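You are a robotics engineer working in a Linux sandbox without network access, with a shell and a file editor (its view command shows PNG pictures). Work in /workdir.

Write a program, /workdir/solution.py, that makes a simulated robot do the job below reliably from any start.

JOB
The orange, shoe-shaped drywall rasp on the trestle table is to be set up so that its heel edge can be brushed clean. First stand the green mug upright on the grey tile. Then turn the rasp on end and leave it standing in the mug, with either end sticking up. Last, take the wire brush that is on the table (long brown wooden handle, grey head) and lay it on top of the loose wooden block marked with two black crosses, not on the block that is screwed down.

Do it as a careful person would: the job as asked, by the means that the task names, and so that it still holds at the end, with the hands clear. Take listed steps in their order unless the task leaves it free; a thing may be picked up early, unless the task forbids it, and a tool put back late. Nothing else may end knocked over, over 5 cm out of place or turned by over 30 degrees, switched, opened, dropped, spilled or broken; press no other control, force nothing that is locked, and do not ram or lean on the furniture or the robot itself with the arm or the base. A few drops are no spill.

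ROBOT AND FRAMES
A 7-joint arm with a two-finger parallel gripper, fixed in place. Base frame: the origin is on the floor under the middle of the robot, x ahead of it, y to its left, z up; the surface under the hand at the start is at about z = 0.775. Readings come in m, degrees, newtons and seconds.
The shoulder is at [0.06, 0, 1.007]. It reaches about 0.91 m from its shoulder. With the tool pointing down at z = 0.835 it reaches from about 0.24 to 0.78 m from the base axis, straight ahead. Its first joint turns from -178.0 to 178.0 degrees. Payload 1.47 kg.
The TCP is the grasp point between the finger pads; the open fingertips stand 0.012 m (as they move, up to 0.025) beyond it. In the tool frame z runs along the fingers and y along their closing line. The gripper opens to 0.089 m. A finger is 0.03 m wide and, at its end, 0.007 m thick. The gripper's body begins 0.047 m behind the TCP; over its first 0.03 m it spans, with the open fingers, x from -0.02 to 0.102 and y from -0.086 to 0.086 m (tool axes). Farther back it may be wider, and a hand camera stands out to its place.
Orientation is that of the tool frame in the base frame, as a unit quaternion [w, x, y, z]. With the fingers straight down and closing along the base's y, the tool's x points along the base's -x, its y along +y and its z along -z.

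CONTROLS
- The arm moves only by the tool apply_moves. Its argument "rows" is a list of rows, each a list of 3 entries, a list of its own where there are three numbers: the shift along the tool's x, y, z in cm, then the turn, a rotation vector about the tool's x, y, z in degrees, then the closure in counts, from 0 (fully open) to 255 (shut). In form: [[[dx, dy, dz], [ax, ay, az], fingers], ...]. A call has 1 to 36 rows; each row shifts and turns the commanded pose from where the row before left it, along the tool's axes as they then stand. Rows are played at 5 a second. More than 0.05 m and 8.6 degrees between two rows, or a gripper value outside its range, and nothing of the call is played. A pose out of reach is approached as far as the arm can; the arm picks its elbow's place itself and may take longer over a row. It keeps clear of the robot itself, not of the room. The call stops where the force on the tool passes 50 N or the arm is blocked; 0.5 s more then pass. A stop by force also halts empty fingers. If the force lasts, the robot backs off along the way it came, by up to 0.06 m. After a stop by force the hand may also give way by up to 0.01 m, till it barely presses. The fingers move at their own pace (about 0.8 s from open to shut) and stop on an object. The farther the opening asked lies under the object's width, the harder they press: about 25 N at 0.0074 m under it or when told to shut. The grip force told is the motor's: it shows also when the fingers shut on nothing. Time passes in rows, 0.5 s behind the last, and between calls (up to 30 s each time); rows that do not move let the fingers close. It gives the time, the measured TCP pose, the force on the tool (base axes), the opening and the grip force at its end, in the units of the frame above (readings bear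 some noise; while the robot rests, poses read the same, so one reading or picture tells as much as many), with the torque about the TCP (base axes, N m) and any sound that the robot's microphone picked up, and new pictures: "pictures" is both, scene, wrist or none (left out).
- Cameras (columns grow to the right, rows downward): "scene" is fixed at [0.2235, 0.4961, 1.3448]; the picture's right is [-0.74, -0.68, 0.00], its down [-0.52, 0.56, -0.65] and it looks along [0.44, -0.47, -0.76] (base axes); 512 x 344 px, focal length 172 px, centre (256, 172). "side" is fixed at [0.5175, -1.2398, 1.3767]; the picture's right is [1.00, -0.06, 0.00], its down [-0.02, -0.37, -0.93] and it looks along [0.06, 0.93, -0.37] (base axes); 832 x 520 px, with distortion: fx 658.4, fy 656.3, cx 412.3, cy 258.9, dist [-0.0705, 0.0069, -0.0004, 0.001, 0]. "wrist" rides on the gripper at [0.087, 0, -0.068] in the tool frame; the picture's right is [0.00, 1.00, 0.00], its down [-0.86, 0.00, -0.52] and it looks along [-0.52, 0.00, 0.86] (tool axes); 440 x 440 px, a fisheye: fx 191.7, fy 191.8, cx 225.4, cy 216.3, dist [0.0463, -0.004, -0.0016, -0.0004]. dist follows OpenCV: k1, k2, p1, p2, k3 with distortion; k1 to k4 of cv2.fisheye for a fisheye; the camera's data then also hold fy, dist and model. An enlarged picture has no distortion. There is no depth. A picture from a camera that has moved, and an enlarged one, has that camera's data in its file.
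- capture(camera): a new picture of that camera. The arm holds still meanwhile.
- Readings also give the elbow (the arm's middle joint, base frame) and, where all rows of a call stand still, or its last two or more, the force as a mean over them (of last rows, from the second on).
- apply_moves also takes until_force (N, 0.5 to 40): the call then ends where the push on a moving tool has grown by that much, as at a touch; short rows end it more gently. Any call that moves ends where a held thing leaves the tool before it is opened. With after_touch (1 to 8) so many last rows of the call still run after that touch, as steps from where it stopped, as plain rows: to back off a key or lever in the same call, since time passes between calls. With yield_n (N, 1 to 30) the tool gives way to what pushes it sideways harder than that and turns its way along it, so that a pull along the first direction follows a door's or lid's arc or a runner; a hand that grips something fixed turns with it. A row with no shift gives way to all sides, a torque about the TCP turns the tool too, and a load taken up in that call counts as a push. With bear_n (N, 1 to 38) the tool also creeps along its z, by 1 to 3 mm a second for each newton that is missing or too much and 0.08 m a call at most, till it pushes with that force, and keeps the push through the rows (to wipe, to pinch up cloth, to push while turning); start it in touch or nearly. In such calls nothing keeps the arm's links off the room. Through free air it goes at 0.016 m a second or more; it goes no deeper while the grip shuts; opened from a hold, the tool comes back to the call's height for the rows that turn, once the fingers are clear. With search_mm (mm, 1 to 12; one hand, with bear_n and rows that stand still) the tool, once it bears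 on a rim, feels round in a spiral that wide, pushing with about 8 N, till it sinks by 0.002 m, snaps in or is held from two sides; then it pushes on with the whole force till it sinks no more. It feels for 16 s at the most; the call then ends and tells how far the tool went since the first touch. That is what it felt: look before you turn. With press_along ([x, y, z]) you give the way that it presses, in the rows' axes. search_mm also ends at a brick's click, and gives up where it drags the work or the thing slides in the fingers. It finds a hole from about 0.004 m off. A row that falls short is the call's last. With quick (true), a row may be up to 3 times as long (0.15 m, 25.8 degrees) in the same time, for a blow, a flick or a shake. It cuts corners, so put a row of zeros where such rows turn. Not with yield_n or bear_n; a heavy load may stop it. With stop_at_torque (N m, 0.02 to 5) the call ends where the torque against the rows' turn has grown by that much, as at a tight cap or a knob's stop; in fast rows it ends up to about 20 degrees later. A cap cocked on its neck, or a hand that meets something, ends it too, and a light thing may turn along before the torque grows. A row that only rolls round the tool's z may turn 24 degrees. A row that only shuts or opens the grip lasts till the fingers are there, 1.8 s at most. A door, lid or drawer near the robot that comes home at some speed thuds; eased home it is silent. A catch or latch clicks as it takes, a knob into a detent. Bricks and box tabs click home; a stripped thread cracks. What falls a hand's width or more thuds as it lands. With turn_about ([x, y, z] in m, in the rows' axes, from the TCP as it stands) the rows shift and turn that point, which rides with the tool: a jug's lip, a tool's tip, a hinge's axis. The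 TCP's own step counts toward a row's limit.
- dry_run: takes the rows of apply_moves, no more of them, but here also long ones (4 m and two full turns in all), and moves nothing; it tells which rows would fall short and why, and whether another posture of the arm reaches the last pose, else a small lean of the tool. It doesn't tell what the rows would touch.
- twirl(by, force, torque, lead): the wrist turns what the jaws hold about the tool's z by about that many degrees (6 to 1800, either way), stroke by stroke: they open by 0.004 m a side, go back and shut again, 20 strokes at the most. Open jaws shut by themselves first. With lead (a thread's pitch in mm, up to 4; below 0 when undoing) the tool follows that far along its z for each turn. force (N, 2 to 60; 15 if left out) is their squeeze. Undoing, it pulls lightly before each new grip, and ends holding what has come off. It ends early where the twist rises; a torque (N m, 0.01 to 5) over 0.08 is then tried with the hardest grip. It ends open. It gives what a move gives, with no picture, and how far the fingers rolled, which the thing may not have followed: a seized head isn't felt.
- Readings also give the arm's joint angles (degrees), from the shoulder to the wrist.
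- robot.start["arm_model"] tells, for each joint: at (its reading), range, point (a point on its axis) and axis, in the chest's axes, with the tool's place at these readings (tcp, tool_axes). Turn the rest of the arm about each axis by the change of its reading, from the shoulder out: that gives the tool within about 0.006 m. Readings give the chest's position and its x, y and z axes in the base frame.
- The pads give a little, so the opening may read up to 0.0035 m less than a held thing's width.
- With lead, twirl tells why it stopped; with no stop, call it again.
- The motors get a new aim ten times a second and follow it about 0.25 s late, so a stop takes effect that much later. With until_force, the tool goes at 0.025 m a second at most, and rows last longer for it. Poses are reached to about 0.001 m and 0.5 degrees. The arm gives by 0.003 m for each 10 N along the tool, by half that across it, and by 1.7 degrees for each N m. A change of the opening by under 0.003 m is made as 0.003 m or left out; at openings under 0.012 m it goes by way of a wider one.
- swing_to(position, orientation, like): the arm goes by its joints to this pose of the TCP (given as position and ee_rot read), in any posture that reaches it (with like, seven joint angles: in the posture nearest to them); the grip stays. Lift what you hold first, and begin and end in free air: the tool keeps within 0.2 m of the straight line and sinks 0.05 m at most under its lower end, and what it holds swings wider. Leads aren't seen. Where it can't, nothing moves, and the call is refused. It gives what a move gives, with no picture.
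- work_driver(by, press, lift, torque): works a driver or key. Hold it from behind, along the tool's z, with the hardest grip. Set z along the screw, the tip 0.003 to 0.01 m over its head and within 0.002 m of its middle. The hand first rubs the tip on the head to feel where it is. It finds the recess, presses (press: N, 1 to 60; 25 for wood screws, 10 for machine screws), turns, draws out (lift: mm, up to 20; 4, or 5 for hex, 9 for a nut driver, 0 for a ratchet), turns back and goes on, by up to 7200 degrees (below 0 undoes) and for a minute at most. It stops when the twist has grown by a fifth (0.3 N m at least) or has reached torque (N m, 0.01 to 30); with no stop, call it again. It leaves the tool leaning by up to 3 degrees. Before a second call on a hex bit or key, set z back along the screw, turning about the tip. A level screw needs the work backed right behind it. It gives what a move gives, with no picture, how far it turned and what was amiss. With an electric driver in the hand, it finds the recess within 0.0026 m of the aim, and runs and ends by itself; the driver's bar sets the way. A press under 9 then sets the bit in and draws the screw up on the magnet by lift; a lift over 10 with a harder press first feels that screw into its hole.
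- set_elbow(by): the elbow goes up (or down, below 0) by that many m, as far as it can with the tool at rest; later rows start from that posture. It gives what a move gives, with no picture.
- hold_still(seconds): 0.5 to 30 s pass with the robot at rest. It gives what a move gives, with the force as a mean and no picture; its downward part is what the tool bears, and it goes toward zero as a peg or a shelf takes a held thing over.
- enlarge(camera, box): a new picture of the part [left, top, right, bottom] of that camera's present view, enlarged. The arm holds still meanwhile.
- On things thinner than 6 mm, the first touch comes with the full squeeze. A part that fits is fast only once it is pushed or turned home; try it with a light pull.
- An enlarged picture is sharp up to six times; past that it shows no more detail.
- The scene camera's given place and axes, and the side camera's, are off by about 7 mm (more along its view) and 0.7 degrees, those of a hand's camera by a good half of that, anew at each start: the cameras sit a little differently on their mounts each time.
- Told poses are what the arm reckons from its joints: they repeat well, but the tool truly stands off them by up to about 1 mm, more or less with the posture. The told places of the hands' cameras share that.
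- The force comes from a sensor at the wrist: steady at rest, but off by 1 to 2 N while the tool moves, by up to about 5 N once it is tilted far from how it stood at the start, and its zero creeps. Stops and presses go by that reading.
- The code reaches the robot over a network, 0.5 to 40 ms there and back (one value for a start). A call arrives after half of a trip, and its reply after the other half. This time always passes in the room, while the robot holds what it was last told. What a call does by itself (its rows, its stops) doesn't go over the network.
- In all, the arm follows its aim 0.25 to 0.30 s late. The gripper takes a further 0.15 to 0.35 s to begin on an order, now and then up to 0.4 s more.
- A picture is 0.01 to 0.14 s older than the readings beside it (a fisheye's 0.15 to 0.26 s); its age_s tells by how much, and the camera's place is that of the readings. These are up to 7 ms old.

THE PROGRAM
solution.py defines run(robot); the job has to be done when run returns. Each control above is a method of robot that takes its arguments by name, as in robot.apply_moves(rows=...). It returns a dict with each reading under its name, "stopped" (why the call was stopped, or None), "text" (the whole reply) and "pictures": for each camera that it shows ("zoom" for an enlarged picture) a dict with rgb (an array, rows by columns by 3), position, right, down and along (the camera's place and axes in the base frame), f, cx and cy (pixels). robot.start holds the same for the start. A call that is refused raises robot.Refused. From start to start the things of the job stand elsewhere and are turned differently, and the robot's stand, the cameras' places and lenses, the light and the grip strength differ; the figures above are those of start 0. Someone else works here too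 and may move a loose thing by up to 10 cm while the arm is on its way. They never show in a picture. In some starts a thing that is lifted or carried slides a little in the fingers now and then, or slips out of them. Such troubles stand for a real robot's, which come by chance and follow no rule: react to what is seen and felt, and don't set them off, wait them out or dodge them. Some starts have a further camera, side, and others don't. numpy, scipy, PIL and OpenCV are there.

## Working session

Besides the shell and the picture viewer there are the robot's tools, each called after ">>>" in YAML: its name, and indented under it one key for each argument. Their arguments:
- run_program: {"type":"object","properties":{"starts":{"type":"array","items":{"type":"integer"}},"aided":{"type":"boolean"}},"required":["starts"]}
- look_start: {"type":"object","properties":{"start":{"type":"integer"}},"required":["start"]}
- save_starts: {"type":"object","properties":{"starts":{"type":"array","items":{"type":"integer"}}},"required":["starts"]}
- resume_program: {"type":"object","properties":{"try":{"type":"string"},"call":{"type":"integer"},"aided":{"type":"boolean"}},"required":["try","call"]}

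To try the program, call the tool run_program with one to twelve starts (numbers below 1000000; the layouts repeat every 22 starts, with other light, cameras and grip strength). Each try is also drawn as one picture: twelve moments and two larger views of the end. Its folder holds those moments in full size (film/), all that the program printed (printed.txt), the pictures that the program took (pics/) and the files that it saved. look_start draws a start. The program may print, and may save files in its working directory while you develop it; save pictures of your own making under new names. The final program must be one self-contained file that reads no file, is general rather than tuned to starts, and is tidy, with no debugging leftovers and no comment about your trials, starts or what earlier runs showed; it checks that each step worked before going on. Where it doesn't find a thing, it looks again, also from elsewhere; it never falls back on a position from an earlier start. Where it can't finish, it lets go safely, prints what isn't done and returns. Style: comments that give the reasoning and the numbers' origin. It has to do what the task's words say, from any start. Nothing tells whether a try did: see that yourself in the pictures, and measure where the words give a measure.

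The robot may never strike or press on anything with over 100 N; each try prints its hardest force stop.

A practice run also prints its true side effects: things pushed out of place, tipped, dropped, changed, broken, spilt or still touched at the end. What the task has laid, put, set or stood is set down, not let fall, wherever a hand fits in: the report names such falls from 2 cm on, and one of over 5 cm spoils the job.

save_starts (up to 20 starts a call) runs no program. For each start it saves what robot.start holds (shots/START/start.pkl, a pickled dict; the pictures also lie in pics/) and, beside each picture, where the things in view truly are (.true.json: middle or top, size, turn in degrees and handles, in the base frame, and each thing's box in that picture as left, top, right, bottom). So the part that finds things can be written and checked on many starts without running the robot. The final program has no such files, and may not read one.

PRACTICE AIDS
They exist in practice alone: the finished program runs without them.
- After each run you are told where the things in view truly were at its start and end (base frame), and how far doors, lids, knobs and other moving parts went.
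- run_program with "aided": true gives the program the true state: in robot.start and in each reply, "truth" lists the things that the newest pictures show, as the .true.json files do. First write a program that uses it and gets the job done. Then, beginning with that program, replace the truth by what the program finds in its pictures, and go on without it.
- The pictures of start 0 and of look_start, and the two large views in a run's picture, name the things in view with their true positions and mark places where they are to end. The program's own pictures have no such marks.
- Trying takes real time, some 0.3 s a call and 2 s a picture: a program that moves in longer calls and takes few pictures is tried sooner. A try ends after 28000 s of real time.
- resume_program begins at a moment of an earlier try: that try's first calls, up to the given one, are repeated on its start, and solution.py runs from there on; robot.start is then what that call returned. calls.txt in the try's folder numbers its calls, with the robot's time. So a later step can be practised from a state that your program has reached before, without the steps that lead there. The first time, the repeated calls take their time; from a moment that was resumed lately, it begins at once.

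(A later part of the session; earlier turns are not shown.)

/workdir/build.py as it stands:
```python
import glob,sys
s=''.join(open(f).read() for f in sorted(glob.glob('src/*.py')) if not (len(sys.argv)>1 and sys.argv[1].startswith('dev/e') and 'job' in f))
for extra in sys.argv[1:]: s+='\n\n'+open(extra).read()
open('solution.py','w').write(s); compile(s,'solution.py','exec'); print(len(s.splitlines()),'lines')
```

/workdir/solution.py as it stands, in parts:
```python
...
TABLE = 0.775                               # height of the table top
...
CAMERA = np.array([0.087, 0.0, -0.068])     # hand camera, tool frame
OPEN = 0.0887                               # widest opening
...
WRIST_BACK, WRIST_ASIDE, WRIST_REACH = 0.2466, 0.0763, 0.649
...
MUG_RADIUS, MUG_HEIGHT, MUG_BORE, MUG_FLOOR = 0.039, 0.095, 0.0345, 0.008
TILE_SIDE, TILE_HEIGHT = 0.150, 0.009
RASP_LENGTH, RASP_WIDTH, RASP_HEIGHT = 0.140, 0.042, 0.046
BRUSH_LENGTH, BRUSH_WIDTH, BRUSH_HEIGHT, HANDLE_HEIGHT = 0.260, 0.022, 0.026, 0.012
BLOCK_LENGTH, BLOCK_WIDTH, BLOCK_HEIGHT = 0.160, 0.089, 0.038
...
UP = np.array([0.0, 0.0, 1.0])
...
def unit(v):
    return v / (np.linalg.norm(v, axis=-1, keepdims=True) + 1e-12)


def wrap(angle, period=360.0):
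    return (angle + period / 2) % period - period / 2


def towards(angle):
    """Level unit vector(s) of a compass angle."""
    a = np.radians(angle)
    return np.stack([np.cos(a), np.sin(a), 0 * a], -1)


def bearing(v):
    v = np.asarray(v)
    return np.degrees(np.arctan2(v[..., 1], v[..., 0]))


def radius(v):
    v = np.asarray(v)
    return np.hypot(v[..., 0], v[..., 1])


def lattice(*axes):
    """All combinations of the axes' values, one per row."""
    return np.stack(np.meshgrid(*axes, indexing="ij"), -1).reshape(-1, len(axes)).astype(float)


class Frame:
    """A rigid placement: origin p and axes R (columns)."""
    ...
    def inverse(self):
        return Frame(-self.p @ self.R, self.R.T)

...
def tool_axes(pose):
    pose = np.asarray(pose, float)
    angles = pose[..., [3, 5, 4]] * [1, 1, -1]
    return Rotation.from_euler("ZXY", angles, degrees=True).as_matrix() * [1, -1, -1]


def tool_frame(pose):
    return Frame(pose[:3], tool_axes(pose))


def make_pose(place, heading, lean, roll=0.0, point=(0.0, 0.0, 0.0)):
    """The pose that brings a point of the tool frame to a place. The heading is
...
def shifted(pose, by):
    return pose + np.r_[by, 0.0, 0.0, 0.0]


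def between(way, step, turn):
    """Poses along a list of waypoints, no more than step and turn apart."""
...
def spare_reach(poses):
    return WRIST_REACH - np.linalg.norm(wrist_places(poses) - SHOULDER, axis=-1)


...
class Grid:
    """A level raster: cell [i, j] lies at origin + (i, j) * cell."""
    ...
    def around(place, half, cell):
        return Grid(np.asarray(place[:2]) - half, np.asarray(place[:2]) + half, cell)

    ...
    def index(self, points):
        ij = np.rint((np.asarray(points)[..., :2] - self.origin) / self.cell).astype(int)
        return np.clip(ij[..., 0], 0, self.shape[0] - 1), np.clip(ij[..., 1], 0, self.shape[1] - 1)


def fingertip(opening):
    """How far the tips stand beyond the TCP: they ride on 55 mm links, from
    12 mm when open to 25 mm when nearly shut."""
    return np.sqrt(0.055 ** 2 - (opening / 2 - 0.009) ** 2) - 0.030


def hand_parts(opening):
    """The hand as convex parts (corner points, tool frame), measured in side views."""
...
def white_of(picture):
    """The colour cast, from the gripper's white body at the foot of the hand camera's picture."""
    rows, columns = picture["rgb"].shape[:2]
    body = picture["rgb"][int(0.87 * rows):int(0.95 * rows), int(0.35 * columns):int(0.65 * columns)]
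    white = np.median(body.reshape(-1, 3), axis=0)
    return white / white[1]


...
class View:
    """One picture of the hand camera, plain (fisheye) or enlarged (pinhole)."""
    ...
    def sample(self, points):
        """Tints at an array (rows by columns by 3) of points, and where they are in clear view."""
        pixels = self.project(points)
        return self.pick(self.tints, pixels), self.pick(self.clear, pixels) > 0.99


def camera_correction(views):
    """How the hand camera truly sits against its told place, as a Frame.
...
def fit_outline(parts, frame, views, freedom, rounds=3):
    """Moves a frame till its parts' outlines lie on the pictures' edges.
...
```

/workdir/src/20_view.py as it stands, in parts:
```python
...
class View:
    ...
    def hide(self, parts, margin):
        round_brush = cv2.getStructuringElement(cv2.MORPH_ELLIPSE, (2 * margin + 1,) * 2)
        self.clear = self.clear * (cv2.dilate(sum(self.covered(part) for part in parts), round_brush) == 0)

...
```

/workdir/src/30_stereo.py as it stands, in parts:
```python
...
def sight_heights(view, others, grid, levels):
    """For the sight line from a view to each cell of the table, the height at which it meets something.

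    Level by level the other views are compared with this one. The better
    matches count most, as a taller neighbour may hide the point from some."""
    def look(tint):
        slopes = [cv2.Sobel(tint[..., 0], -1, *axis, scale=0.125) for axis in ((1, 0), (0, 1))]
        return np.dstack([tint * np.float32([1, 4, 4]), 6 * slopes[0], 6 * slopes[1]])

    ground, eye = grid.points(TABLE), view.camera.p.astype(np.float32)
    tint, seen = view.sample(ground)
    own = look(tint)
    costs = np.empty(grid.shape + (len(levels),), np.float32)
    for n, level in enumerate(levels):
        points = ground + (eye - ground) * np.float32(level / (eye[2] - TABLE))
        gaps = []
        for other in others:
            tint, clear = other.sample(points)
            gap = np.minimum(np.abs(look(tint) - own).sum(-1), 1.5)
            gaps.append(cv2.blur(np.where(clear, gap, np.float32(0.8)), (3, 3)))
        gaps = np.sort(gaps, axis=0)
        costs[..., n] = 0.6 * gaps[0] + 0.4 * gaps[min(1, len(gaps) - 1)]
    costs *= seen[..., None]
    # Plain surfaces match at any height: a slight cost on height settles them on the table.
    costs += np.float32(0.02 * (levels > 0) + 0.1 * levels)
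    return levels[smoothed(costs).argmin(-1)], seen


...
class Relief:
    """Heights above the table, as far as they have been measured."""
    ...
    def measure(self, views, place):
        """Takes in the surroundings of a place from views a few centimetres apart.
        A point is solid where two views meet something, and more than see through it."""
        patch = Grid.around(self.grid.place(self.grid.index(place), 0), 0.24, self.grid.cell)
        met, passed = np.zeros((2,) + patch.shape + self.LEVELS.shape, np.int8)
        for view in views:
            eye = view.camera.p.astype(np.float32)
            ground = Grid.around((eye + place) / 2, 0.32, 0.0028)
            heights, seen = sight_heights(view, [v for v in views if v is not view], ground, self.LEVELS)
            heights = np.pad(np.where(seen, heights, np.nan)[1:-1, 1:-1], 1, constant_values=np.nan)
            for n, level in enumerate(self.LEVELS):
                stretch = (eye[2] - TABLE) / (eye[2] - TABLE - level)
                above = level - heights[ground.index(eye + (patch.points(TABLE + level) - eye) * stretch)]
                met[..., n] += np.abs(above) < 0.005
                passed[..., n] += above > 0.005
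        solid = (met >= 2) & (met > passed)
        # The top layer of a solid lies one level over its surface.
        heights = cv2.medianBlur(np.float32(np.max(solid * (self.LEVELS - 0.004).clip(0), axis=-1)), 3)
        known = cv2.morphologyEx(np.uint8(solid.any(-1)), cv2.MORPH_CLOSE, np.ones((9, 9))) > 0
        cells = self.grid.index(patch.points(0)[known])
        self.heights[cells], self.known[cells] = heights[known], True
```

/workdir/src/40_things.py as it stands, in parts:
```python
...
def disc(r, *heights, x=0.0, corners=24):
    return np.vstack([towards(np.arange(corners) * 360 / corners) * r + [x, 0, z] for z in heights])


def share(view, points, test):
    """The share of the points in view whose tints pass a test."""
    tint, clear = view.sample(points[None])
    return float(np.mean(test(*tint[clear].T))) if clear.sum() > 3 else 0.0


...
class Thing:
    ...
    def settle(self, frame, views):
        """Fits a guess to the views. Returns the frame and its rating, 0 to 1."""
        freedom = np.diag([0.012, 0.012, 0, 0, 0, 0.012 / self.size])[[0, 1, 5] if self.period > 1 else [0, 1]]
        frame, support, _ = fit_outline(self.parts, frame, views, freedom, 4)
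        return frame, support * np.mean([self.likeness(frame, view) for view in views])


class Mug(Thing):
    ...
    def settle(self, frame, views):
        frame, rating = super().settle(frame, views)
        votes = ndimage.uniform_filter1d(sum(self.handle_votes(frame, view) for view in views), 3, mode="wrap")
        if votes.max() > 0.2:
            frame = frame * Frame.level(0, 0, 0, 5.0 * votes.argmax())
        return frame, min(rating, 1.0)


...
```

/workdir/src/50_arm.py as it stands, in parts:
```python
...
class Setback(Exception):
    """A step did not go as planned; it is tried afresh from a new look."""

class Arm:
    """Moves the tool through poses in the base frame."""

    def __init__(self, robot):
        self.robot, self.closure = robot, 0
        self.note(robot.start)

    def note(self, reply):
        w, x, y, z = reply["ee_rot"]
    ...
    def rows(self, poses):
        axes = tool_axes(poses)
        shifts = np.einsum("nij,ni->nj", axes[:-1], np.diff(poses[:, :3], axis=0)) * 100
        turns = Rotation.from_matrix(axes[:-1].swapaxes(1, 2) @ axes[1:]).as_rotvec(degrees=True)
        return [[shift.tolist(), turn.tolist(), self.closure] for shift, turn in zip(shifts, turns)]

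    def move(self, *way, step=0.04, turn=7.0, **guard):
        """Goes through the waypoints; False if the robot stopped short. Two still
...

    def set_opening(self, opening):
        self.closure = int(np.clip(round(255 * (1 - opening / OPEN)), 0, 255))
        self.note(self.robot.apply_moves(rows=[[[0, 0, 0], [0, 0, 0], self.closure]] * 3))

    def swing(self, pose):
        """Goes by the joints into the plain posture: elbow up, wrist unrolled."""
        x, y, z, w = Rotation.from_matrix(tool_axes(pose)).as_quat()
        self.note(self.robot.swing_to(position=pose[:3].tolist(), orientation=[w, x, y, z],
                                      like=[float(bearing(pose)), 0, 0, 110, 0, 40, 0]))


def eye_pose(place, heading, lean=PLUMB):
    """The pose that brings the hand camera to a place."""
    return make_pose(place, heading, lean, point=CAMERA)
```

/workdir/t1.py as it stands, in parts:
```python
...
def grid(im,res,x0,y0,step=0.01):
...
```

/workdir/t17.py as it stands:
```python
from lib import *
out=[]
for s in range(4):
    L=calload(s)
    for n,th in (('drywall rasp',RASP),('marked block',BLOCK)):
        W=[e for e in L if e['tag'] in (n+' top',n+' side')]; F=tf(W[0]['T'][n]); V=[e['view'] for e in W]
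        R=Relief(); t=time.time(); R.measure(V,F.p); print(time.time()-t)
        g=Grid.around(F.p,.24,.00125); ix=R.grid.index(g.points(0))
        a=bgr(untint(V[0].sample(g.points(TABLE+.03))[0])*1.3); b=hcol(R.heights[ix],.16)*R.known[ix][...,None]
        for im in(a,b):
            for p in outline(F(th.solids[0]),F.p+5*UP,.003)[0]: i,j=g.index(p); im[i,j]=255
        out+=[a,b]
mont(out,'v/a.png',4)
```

View /workdir/v/a.png

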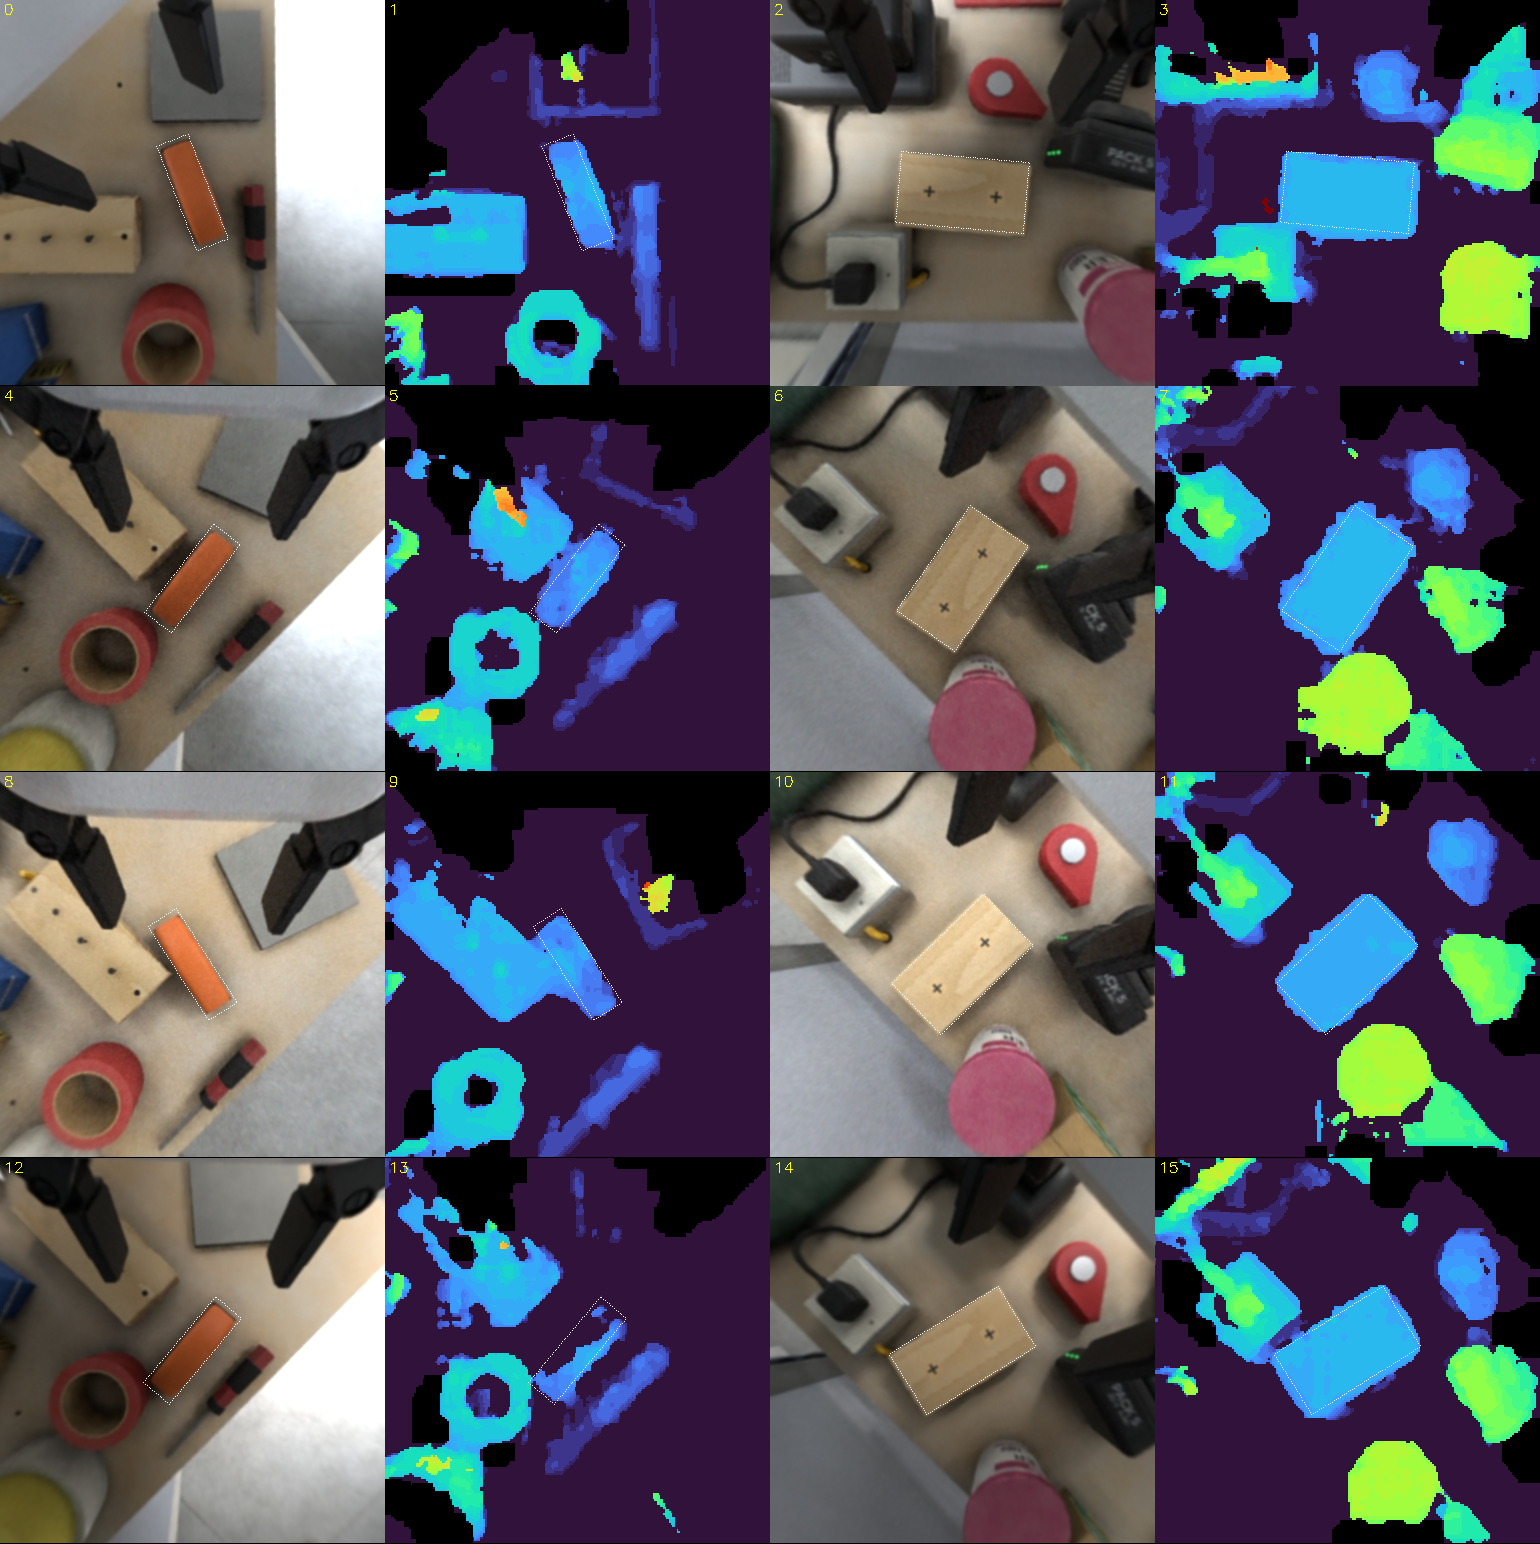

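```bash
cd /workdir && python3 - <<'E'
s=open('src/30_stereo.py').read()
old=s[s.index("        gaps = []\n"):s.index("    costs *= seen")]
new='''        gaps = []
        for other in others:
            tint, clear = other.sample(points)
            gap = cv2.blur(np.minimum(np.abs(look(tint) - own).sum(-1), 1.5), (3, 3))
            gaps.append(np.where(cv2.erode(np.uint8(clear), np.ones((5, 5))), gap, np.float32(9)))
        best, second = np.sort(gaps, axis=0)[:2]
        costs[..., n] = np.where(best < 9, 0.6 * best + 0.4 * np.where(second < 9, second, best + 0.05), 0.6)
        if n == 0:
            seen &= best < 9
'''
s=s.replace(old,new)
s=s.replace('''        known = cv2.morphologyEx(np.uint8(solid.any(-1)), cv2.MORPH_CLOSE, np.ones((9, 9))) > 0
''','''        # Close by, a cell with no surface lies hidden behind a taller one, which is in the map.
        known = solid.any(-1) | (radius(patch.points(0) - place) < 0.17)
''')
s+='''
    def draw(self, heights, corners, height, margin=0):
        """Sets the cells under a convex part, and a margin (cells) round it."""
        ring = cv2.convexHull(np.int32(self.grid.index(corners)).T[:, ::-1].copy())
        cv2.fillConvexPoly(heights, ring, float(height))
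        if margin:
            cv2.polylines(heights, [ring], True, float(height), 2 * margin + 1)

    def forget(self, solids):
        """Takes a known thing out: stereo makes it look up to 7 mm wider."""
        for corners in solids:
            self.draw(self.heights, corners, 0, 3)

    def with_solids(self, solids, unknown):
        heights = np.where(self.known, self.heights, np.float32(unknown))
        for corners in solids:
            layer = np.zeros_like(heights)
            self.draw(layer, corners, corners[:, 2].max() - TABLE)
            heights = np.maximum(heights, layer)
        return heights


class Room:
    """Distance from points near a place to what stands on the table (below 0 inside it), up to 24 mm."""

    STEP = 0.004

    def __init__(self, relief, solids, place):
        self.grid = Grid.around(place, 0.33, relief.grid.cell)
        heights = relief.with_solids(solids, 0)[relief.grid.index(self.grid.points(0))]
        layers = []
        for level in np.arange(0, 0.2, self.STEP):
            solid = np.uint8(heights > max(level, 0.006))       # lower heights are noise
            away, within = (cv2.distanceTransform(mask, cv2.DIST_L2, 5) for mask in (1 - solid, solid))
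            layers.append(np.clip((away - within) * self.grid.cell, -0.024, 0.024))
        flat = np.dstack(layers)
        self.distance = flat.copy()
        for n in range(1, 6):
            slant = np.hypot(flat[..., :-n].clip(0), np.float32(n * self.STEP))
            self.distance[..., n:] = np.minimum(self.distance[..., n:], slant)

    def __call__(self, points):
        level = np.clip(np.rint((points[..., 2] - TABLE) / self.STEP).astype(int), 0, self.distance.shape[2] - 1)
        return self.distance[(*self.grid.index(points), level)]
'''
open('src/30_stereo.py','w').write(s)
E
cat > src/55_eyes.py <<'E'


# ------------------------------------------------------------------ looking

def spread_points(parts, spacing):
    """Points all through convex parts, about a spacing apart."""
    cloud = np.vstack([np.linspace(corner, part, 24).reshape(-1, 3) for part in parts for corner in part])
    _, first = np.unique(np.rint(cloud / spacing), axis=0, return_index=True)
    return np.unique(np.vstack([cloud[first], *parts]), axis=0)


def hand_points(opening):
    """Points of the fingers' ends, and of the rest of the hand with the wrist,
    whose last link may stand out 0.12 m to any side."""
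    parts = hand_parts(opening)
    wrist = [disc(0.045, -0.15, -0.20, -0.28, corners=12), disc(0.08, -WRIST_BACK), disc(0.12, -WRIST_BACK)]
    return (spread_points(parts[0:2] + parts[3:5], 0.007),
            np.vstack([spread_points([parts[2]] + parts[5:], 0.016), *wrist]))


def placed(points, poses):
    """Points of the tool frame at each of many poses."""
    return poses[:, None, :3] + points @ tool_axes(poses).swapaxes(1, 2)


class Bench:
    """What is known of the table, and the moves and looks that keep it up to date."""

    FOUND = 0.7         # a thing in plain view rates 0.8 to 1, a look-alike up to 0.6
    UNMEASURED = 0.16   # height allowed for where the relief is unknown

    def __init__(self, robot):
        self.arm, self.relief = Arm(robot), Relief()
        self.white = white_of(robot.start["pictures"]["wrist"])
        self.correction = None
        self.leads = {}         # thing: places where it may be
        self.places = {}        # thing: its frame, as last seen
        self.studied = []
        self.load = None        # the Hold on what is in the fingers

    def solids(self, *but):
        return [frame(solid) for thing, frame in self.places.items() if thing not in but for solid in thing.solids]

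    def base_under(self, thing, place):
        """The height at which a thing rests there: on the tile, on the block or on the table."""
        for support in {TILE, BLOCK} & set(self.places) - {thing}:
            extent = support.solids[0].max(0)
            if np.all(np.abs(self.places[support].inverse()(place)[:2]) < extent[:2]):
                return TABLE + extent[2]
        return TABLE

    def route(self, goal, gap=0.025):
        """A way to a pose, as straight and as low as reach and relief allow."""
        way = between([self.arm.pose, goal], 0.025, 6.0)
        points = np.vstack(hand_points(self.arm.opening) + ((self.load.points(),) if self.load else ()))
        heights = self.relief.with_solids(self.solids(), self.UNMEASURED)
        heights = cv2.dilate(heights, cv2.getStructuringElement(cv2.MORPH_ELLIPSE, (13, 13)))
        ends = way[[0, -1]]
        for _ in range(3):
            # Between its ends the way keeps off the robot's own column and within reach.
            inner = way[1:-1]
            inner[:, :2] *= np.maximum(0.34 / radius(inner), 1)[:, None]
            for _ in range(25 * (len(inner) > 0)):
                inner[spare_reach(inner) < 0.008, :2] *= 0.99
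            cloud = placed(points, way)
            needed = way[:, 2] + np.max(TABLE + heights[self.relief.grid.index(cloud)] + gap - cloud[..., 2], axis=1)
            # Each rise starts a step early and falls off by 25 mm a step.
            steps = np.abs(np.subtract.outer(*[np.arange(len(way))] * 2))
            way[:, 2] = np.maximum(way[:, 2], np.max(needed - 0.025 * (steps - 1).clip(0), axis=1))
        return [*way, ends[1]]

    def travel(self, goal):
        if not self.arm.move(*self.route(goal), step=0.03 if self.load else 0.045):
            self.check_load()
            raise Setback(f"the arm stopped on its way: {self.arm.reply['stopped']}")
        self.check_load()

    def check_load(self):
        if self.load and self.arm.opening < self.load.width - 0.005:
            thing, frame = self.load.thing, self.arm.tool * self.load.frame
            self.leads[thing], self.load = [frame.p], None
            raise Setback(f"the {thing.name} slipped out of the fingers")

    def look(self):
        picture = self.arm.robot.capture(camera="wrist")["pictures"]["wrist"]
        view = View(picture, self.arm.tool, self.arm.opening, self.white)
        view.camera = view.told * (self.correction or Frame([0, 0, 0]))
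        return view

    def look_from(self, spot, height, turn=0.0):
        """Looks down from a height over a spot, leaning no more than reach needs:
        the less the lean, the less the fingers hide."""
        eye = towards(bearing(spot)) * np.clip(radius(spot), 0.42, 0.84) + (TABLE + height) * UP
        poses = np.array([make_pose(eye, bearing(eye) + turn, lean, point=CAMERA) for lean in range(14, 46, 2)])
        self.travel(poses[np.argmax(spare_reach(poses) > 0.02)])
        return self.look()

    def survey(self):
        """Looks over the half circle ahead, and farther out wherever there is
        table, and notes where each thing may be."""
        angles = np.linspace(90, -90, 9) * (1 if bearing(self.arm.pose) > 0 else -1)
        views = [self.look_from(0.47 * towards(angle), 0.385, 20 * (-1) ** n) for n, angle in enumerate(angles)]
        for angle in np.linspace(angles[-1], angles[0], 11):
            strip = np.linspace(0.6, 0.9, 30)[:, None] * towards(angle) + TABLE * UP
            view = min(views[:len(angles)], key=lambda v: radius(v.told.p - strip[0]))
            if share(view, strip, lambda _, red, blue: (red > 0.03) & (blue < -0.08)) > 0.2:
                views.append(self.look_from(0.80 * towards(angle), 0.37))
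        if self.correction is None:
            self.correction = camera_correction(views)
            for view in views:
                view.camera = view.told * self.correction
        for thing in THINGS:
            sightings = [thing.settle(guess, [view]) for view in views
                         for guess in thing.guesses(view, Grid.around(view.camera.p, 0.3, 0.003), 3)]
            spots, ratings = np.array([s[0].p for s in sightings]), np.array([s[1] for s in sightings])
            # What lies on the table shows at the same spot in every view; the floor's clutter doesn't.
            apart = radius(spots[:, None] - spots)
            weights = (apart < 0.02) @ ratings ** 3 + 0.01 * ratings
            self.leads[thing] = []
            while len(self.leads[thing]) < 3 and weights.max() > 0.05:
                best = weights.argmax()
                self.leads[thing].append(spots[best])
                weights[apart[best] < 0.08] = 0

    def spot(self, thing, view, near, within=0.14):
        """Finds a thing near a place in one view and notes it; None if it isn't to be seen."""
        guesses = thing.guesses(view, Grid.around(near, within + thing.size + 0.01, 0.003), 3)
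        guesses += [self.places[thing]] if thing in self.places else []
        guesses = [Frame([*g.p[:2], self.base_under(thing, g.p)], g.R) for g in guesses if radius(g.p - near) < within]
        frame, rating = max([thing.settle(guess, [view]) for guess in guesses], key=lambda s: s[1], default=(None, 0))
        note("spot", thing, frame, rating)
        if rating < self.FOUND:
            return None
        self.places[thing], self.leads[thing] = frame, [frame.p]
        self.relief.forget(frame(solid) for solid in thing.solids)
        return frame

    def find(self, thing):
        """Looks at a thing from above. If it isn't where it was, looks round
        that place and then over the whole table again."""
        for attempt in range(3):
            if attempt:
                self.survey()
            for lead in self.leads[thing]:
                out, left = towards(bearing(lead)), towards(bearing(lead) + 90)
                for shift in (-0.03 * out, 0.09 * left - 0.08 * out, -0.09 * left - 0.08 * out):
                    frame = self.spot(thing, self.look_from(lead + shift, 0.31), lead, 0.2)
                    if frame:
                        return frame
        raise Failure(f"the {thing.name} is nowhere to be seen")

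    def study(self, thing):
        """Finds a thing and measures the relief round it, from the corners of an 8 cm square."""
        place = self.find(thing).p
        if all(radius(place - old) > 0.05 for old in self.studied):
            out, left = towards(bearing(place)), towards(bearing(place) + 90)
            middle = out * np.clip(radius(place) - 0.05, 0.46, 0.80)
            views = [self.look_from(middle + 0.04 * (a * out + b * left), 0.31)
                     for a, b in ((1, 1), (-1, 1), (-1, -1), (1, -1))]
            self.relief.measure(views, place)
            self.relief.forget(self.solids())
            self.studied.append(place)
            if not self.spot(thing, views[-1], place):
                self.find(thing)
        return self.places[thing]
E
python3 - <<'E'
s=open('/workdir/src/50_arm.py').read()
s=s.replace('''class Arm:''','''class Failure(Exception):
    """The job can't go on."""


class Arm:''')
s=s[:s.index('\n\ndef eye_pose')]
s=s.replace('''    def set_opening''','''    def can_follow(self, way):
        """Whether the robot's own check finds a way within reach and joint limits."""
        poses = between([self.pose, *way], 0.05, 12.0)
        poses = poses[np.unique(np.linspace(0, len(poses) - 1, 36).round().astype(int))]
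        try:
            reply = self.robot.dry_run(rows=self.rows(poses))
        except self.robot.Refused:
            return False
        note("dry", reply)
        return not reply.get("would fall short")

    def set_opening''')
open('/workdir/src/50_arm.py','w').write(s)
E
cat > src/60_job.py <<'E'


# ----------------------------------------------------------------- handling

def pose_of(frame, near):
    """The pose of a tool frame, with the heading on the same turn as a nearby pose's."""
    heading, roll, pitch = Rotation.from_matrix(frame.R * [1, -1, -1]).as_euler("ZXY", degrees=True)
    return np.array([*frame.p, near[3] + wrap(heading - near[3]), -pitch, roll])


def apart(a, b, thing):
    """How far a thing's ends move between two frames."""
    turn = wrap(a.yaw - b.yaw, thing.period) if thing.period > 1 else 0
    return radius(a.p - b.p) + abs(np.radians(turn)) * thing.size


class Hold:
    """A thing in the fingers: its frame in the tool's, and the opening on it."""

    def __init__(self, thing, frame, width, taken_at):
        self.thing, self.frame, self.width, self.taken_at = thing, frame, width, taken_at

    def points(self):
        return self.frame(spread_points(self.thing.solids, 0.012))


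def ease(poses, room, opening, load=None):
    """For each pose, how much room it leaves to the neighbours and to the edge
    of reach (also 6 cm higher up). More than 15 mm and 30 mm counts no further."""
    fingers, rest = hand_points(opening)
    gap = np.minimum(room(placed(fingers, poses)).min(1), room(placed(rest, poses)).min(1) - 0.006)
    if load is not None:
        gap = np.minimum(gap, room(placed(load, poses)).min(1) - 0.003)
    reach = np.minimum(spare_reach(poses), spare_reach(shifted(poses, 0.06 * UP)))
    return np.where(reach > 0.003, np.minimum(gap, 0.015) + 0.3 * np.minimum(reach, 0.03), -np.inf)


def off_radial(poses):
    return np.abs(poses[:, 3] - bearing(poses))


class Job(Bench):
    """The three steps. Each is a pick and a set-down between looks."""

    def choose(self, poses, merits, hover):
        """The best pose that the arm can get to from above."""
        merits = merits.copy()
        for _ in range(20):
            best = merits.argmax()
            if merits[best] == -np.inf:
                break
            note("choose", poses[best], merits[best])
            if self.arm.can_follow(self.route(shifted(poses[best], hover * UP)) + [poses[best]]):
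                return best
            merits[np.abs(poses[:, 3:] - poses[best, 3:]).sum(1) < 1] = -np.inf
        raise Setback("no pose within reach")

    def pick(self, thing, grasp, opening, width, hover):
        """Takes a thing, looking again above it and once more before the fingers close."""
        self.arm.set_opening(opening)
        self.travel(shifted(grasp, hover * UP))
        for lowered in (False, True):
            before = self.places[thing]
            frame = self.spot(thing, self.look(), before.p, 0.05)
            if not frame or apart(frame, before, thing) > (0.008 if lowered else 0.02):
                self.arm.move(shifted(self.arm.pose, hover * lowered * UP), step=0.02)
                raise Setback(f"the {thing.name} is no longer where it was")
            if not lowered:
                turn = wrap(frame.yaw - before.yaw, thing.period) if thing.period > 1 else 0
                moved = Frame.level(*frame.p, turn) * Frame(-before.p)
                grasp = pose_of(moved * tool_frame(grasp), grasp)
                if not self.arm.move(shifted(grasp, hover * UP), grasp, step=0.005, until_force=3):
                    self.arm.move(shifted(grasp, hover * UP), step=0.02)
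                    raise Setback(f"a finger touched something beside the {thing.name}")
        held = self.arm.tool.inverse() * frame
        self.arm.set_opening(width - 0.012)
        note("grip", self.arm.reply)
        if abs(self.arm.opening - width) > 0.006:
            self.arm.set_opening(opening)
            self.arm.move(shifted(grasp, hover * UP), step=0.02)
            raise Setback(f"the fingers closed to {self.arm.opening:.3f} m on the {thing.name}")
        # Closing has centred it between the fingers.
        self.load = Hold(thing, Frame(held.p * [1, 0, 1], held.R), self.arm.opening, grasp)
        del self.places[thing]
        self.arm.move(shifted(grasp, 0.035 * UP), step=0.015)
        self.check_load()

    def look_past_load(self):
        """Measures how the load sits in the fingers now, and gives the view with it masked."""
        view, load, tool = self.look(), self.load, self.arm.tool
        # Between flat pads it can slide along the tool's x and z and swivel about its y.
        x, y, z = tool.R.T
        freedom = np.array([[*0.015 * x, 0, 0, 0], [*0.015 * z, 0, 0, 0], [0, 0, 0, *0.2 * y]])
        parts = [(load.frame(corners), contrast) for corners, contrast in load.thing.parts]
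        moved, support, _ = fit_outline(parts, tool, [view], freedom, 5)
        note("hold", load, tool.inverse() * moved, support)
        view.hide([(tool * load.frame)(solid) for solid in load.thing.solids], 6)
        return view

    def set_down(self, target, plan, hover, opening):
        """Brings the load over the target, looks at both, and lowers it till it bears."""
        for _ in range(5):
            aimed_at = self.places[target]
            pose = plan(aimed_at)
            self.travel(shifted(pose, hover * UP))
            frame = self.spot(target, self.look_past_load(), aimed_at.p)
            if not frame:
                raise Setback(f"the {target.name} is no longer where it was")
            if apart(frame, aimed_at, target) < 0.015:
                break
        pose = shifted(pose, frame.p - aimed_at.p)
        touched = not self.arm.move(shifted(pose, hover * UP), shifted(pose, 0.008 * UP), step=0.005, until_force=3)
        touched = touched or not self.arm.move(shifted(pose, -0.012 * UP), step=0.002, until_force=3)
        self.check_load()
        note("touch", touched, self.arm.pose - pose, self.arm.reply)
        if not touched or abs(self.arm.pose[2] - pose[2]) > 0.008:
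            self.arm.move(shifted(pose, hover * UP), step=0.015)
            raise Setback(f"the {self.load.thing.name} did not come to bear at the height of the {target.name}")
        self.release(opening)

    def release(self, opening):
        thing = self.load.thing
        self.places[thing] = self.arm.tool * self.load.frame
        self.leads[thing], self.load = [self.places[thing].p], None
        self.arm.set_opening(opening)
        back = -self.arm.tool.R[:, 2]
        self.arm.move(shifted(self.arm.pose, 0.06 * unit(back + UP)), step=0.015)

    def put_back(self):
        """Sets a load down where it was taken."""
        if self.load:
            self.travel(shifted(self.load.taken_at, 0.04 * UP))
            self.arm.move(shifted(self.load.taken_at, -0.005 * UP), step=0.003, until_force=3)
            self.release(min(self.load.width + 0.014, OPEN))

    # -- the mug

    def mug_on_tile(self):
        foot = self.places[TILE].inverse()(self.places[MUG].p)
        return np.abs(foot[:2]).max() < TILE_SIDE / 2 - MUG_RADIUS - 0.005

    def stand_mug(self):
        self.study(RASP)
        self.study(TILE)
        mug = self.study(MUG)
        if self.mug_on_tile():
            return
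        room = Room(self.relief, self.solids(MUG) + [mug(MUG.solids[1])], mug.p)
        grasps = np.array([make_pose(mug.p + (MUG_HEIGHT - 0.020) * UP, bearing(mug.p) + turn, 15)
                           for turn in range(-80, 81, 10)])
        merits = ease(grasps, room, OPEN) - 3e-5 * off_radial(grasps)
        self.pick(MUG, grasps[self.choose(grasps, merits, 0.06)], OPEN, 2 * MUG_RADIUS, 0.06)
        self.set_down(TILE, self.plan_mug, 0.04, OPEN)
        self.find(MUG)
        if not self.mug_on_tile():
            raise Setback("the mug doesn't stand wholly on the tile")

    def plan_mug(self, tile):
        """On the tile's middle; a little aside, with the handle away, where the rasp lies close."""
        away = tile.p - self.places[RASP].p
        spot = tile.p + TILE_HEIGHT * UP + unit(away) * np.clip(0.22 - radius(away), 0, 0.015)
        stands = [Frame.level(*spot, yaw) for yaw in range(0, 360, 10)]
        poses = self.poses_for(stands)
        merits = ease(poses, Room(self.relief, self.solids(TILE), spot), OPEN, self.load.points())
        merits += 0.002 * np.array([stand.R[:, 0] @ unit(away) for stand in stands]) - 5e-5 * off_radial(poses)
        return poses[self.choose(poses, merits, 0.04)]

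    def poses_for(self, frames, held=None):
        """The poses of the tool that bring the load into each of the frames."""
        tools = [frame * (held or self.load.frame).inverse() for frame in frames]
        return np.array([pose_of(tool, [0, 0, 0, bearing(tool.p)]) for tool in tools])

    # -- the rasp

    def stand_rasp(self):
        rasp = self.study(RASP)
        room = Room(self.relief, self.solids(RASP), rasp.p)
        options = lattice((0, 180), (0.042, 0.047, 0.052), range(15, 50, 5), (0.054, 0.064))
        grasps = np.array([make_pose(rasp.p - back * towards(rasp.yaw + end) + 0.023 * UP, rasp.yaw + end, lean,
                                     point=(0, 0, 0.010)) for end, back, lean, _ in options])
        merits = np.where(options[:, 3] < 0.06, ease(grasps, room, 0.054) - 0.001, ease(grasps, room, 0.064))
        merits -= 1e-4 * np.abs(options[:, 2] - 32) + 0.1 * np.abs(options[:, 1] - 0.046) + 2e-5 * off_radial(grasps)
        best = self.choose(grasps, merits, 0.06)
        self.pick(RASP, grasps[best], options[best, 3], 0.040, 0.06)
        self.set_down(MUG, self.plan_rasp, MUG_HEIGHT - MUG_FLOOR + 0.02, 0.062)
        self.look_from(self.places[MUG].p, 0.34)

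    def plan_rasp(self, mug):
        """On end on the mug's floor, with the end that is away from the fingers down."""
        down = np.sign(self.load.frame.R[0, 0])
        on_end = Frame([0, 0, 0], [[0, 0, down], [0, 1, 0], [-down, 0, 0]]) * Frame([-down * RASP.size, 0, -RASP_HEIGHT / 2])
        poses = self.poses_for([Frame.level(*mug.p + MUG_FLOOR * UP, yaw) * on_end for yaw in range(0, 360, 10)])
        room = Room(self.relief, self.solids(MUG) + [mug(MUG.solids[1])], mug.p)
        merits = ease(poses, room, 0.062) - 1e-4 * np.abs(off_radial(poses) - 100)
        merits[spare_reach(shifted(poses, 0.11 * UP)) < 0.01] = -np.inf
        merits -= 2e-5 * np.abs(poses[:, 3] - self.arm.pose[3])
        return poses[self.choose(poses, merits, 0.11)]

    # -- the brush

    def brush_beds(self, block):
        """Frames for the brush on the block, and how far within its edges each one's balance point lies."""
        options = lattice(np.linspace(-0.04, 0.04, 5), (-0.02, 0, 0.02), range(0, 360, 10))
        beds = [block * Frame.level(x, y, BLOCK_HEIGHT, yaw) for x, y, yaw in options]
        margins = []
        for bed in beds:
            points = block.inverse()(bed([[0, 0, 0], [BRUSH_BALANCE, 0, 0]]))
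            margins.append(np.min([BLOCK_LENGTH / 2, BLOCK_WIDTH / 2] - np.abs(points[:, :2])))
        margins = np.array(margins)
        return [bed for bed, margin in zip(beds, margins) if margin > 0.018], margins[margins > 0.018]

    def brush_layings(self, block, held, room):
        beds, margins = self.brush_beds(block)
        poses = self.poses_for(beds, held)
        keep = (spare_reach(poses) > 0) & (off_radial(poses) < 100)
        if not keep.any():
            return poses, np.full(len(poses), -np.inf)
        merits = ease(poses[keep], room, 0.042, held(spread_points(BRUSH.solids, 0.012)))
        return poses[keep], merits + 0.3 * margins[keep]

    def lay_brush(self):
        block = self.study(BLOCK)
        brush = self.study(BRUSH)
        room, far_room = Room(self.relief, self.solids(BRUSH), brush.p), Room(self.relief, self.solids(BLOCK), block.p)
        options = lattice((1, -1), np.arange(-0.045, 0.02, 0.015), (25, 32, 39, 46))
        # The lower corner of the fingertips stays 3 mm over the table.
        corner = (-0.015, 0, fingertip(BRUSH_WIDTH))
        grasps = np.array([make_pose(brush([BRUSH_BALANCE + way * along, 0, 0.003]), brush.yaw + 90 - 90 * way, lean,
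                                     point=corner) for way, along, lean in options])
        merits = ease(grasps, room, 0.046) - 5e-5 * off_radial(grasps) - 0.1 * np.abs(options[:, 1]) - 1e-4 * options[:, 2]
        for n in np.flatnonzero(merits > -np.inf):
            merits[n] += self.brush_layings(block, tool_frame(grasps[n]).inverse() * brush, far_room)[1].max()
        self.pick(BRUSH, grasps[self.choose(grasps, merits, 0.055)], 0.046, BRUSH_WIDTH, 0.055)
        self.set_down(BLOCK, self.plan_brush, 0.05, 0.042)
        self.find(BRUSH)

    def plan_brush(self, block):
        poses, merits = self.brush_layings(block, self.load.frame, Room(self.relief, self.solids(BLOCK), block.p))
        return poses[self.choose(poses, merits, 0.05)]


BRUSH_BALANCE = 0.02


def run(robot):
    job = Job(robot)
    out = bearing(job.arm.pose)
    job.arm.swing(make_pose(0.47 * towards(out) + (TABLE + 0.385) * UP, out, 14, point=CAMERA))
    job.survey()
    for step in (job.stand_mug, job.stand_rasp, job.lay_brush):
        for _ in range(4):
            try:
                step()
                break
            except Setback as setback:
                print(f"{step.__name__}: {setback}")
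                job.put_back()
        else:
            return
E
cat > dev/log.py <<'E'
# ---- development logging (not part of the final program)
import pickle, time, traceback
LOG=[]; VIEWS=[]; TRUTH={}; CTX={}
NAMES={'mug':'mug','tile':'floor tile','rasp':'drywall rasp','brush':'wire brush','marked block':'marked block'}
def fmt(x):
    if isinstance(x,Thing): return x.name
    if isinstance(x,Hold): return x.thing.name+fmt(x.frame)
    if isinstance(x,Frame): return f"F({np.round(x.p*1000,1).tolist()} rv{np.round(Rotation.from_matrix(x.R).as_rotvec(degrees=True),1).tolist()})"
    if isinstance(x,np.ndarray): return str(np.round(x,4).tolist())
    if isinstance(x,dict): return str({k:v for k,v in x.items() if k in('stopped','wrist_force','torque','width','finger_force','joint angles','would fall short','sound','t')})
    if isinstance(x,(float,np.floating)): return f"{x:.4f}"
    return str(x)
def note(*a):
    s=' '.join(fmt(x) for x in a)
    if a[0]=='dry' and not a[1].get('would fall short'): s='dry ok '+a[1]['text'][:80]
    elif a[0]=='dry': s='dry '+a[1]['text'][:300]
    if a[0]=='spot' and a[2] is not None and NAMES[a[1].name] in TRUTH:
        t=TRUTH[NAMES[a[1].name]]; c=np.array(t['centre'])-(0.017*towards(t['yaw']) if a[1] is MUG else 0)
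        s+=f" ERR {np.round((a[2].p-c)[:2]*1000,1).tolist()} {wrap(a[2].yaw-t['yaw'],max(a[1].period,360*(a[1] is MUG))):.1f} tilt {t['tilt']}"
    if a[0]=='hold' and NAMES[a[1].thing.name] in TRUTH:
        t=TRUTH[NAMES[a[1].thing.name]]; F=CTX['job'].arm.tool*a[1].frame
        s+=f" believed {fmt(F)} TRUE {t['centre']} yaw {t['yaw']} tilt {t['tilt']}"
    LOG.append(f"[c{CTX.get('n',0)} v{len(VIEWS)-1}] "+s)
class Spy:
    def __init__(s,r): s.r=r; s.start=r.start; s.Refused=r.Refused
    def __getattr__(s,k):
        def f(**kw):
            o=getattr(s.r,k)(**kw); CTX['n']=CTX.get('n',0)+1
            if k=='capture':
                TRUTH.clear(); TRUTH.update({t['name']:t for t in o.get('truth') or []}); j=CTX['job']
                VIEWS.append(dict(tag='',pic=o['pictures']['wrist'],truth=o.get('truth'),pose=j.arm.pose.copy(),width=j.arm.opening,load=j.load and (j.load.thing.name,j.load.frame.p,j.load.frame.R),call=CTX['n']))
            elif k=='apply_moves' and (o['stopped'] or 'sound' in o['text'].lower() or 'hear' in o['text'].lower()): note('STOP',o['text'][:400].replace('\n',' | '))
            return o
        return f
_run=run; _init=Bench.__init__; _print=print
def _i(self,r): CTX['job']=self; _init(self,r)
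Bench.__init__=_i
def print(*a): note('PRINT',*a); _print(*a)
def run(robot):
    try: _run(Spy(robot))
    except Exception: s=traceback.format_exc(); LOG.append(s); _print(s[-600:])
    finally:
        j=CTX['job']; C=j.correction
        open('notes.txt','w').write('\n'.join(LOG)+'\n')
        pickle.dump(VIEWS,open('log.pkl','wb')); np.savez_compressed('relief.npz',h=j.relief.heights,k=j.relief.known,Cp=C.p if C else np.zeros(3),CR=C.R if C else np.eye(3))
E
python3 build.py dev/log.py && python3 t17.py >/dev/null && python3 -c "
import solution as s,time
t=time.time(); print([len(x) for x in s.hand_points(0.06)],time.time()-t); t=time.time(); print(len(s.spread_points(s.MUG.solids,.012)),len(s.spread_points(s.RASP.solids,.012)),time.time()-t)"
```

```text
1211 lines
[268, 411] 0.014796733856201172
461 305 0.10840487480163574
```

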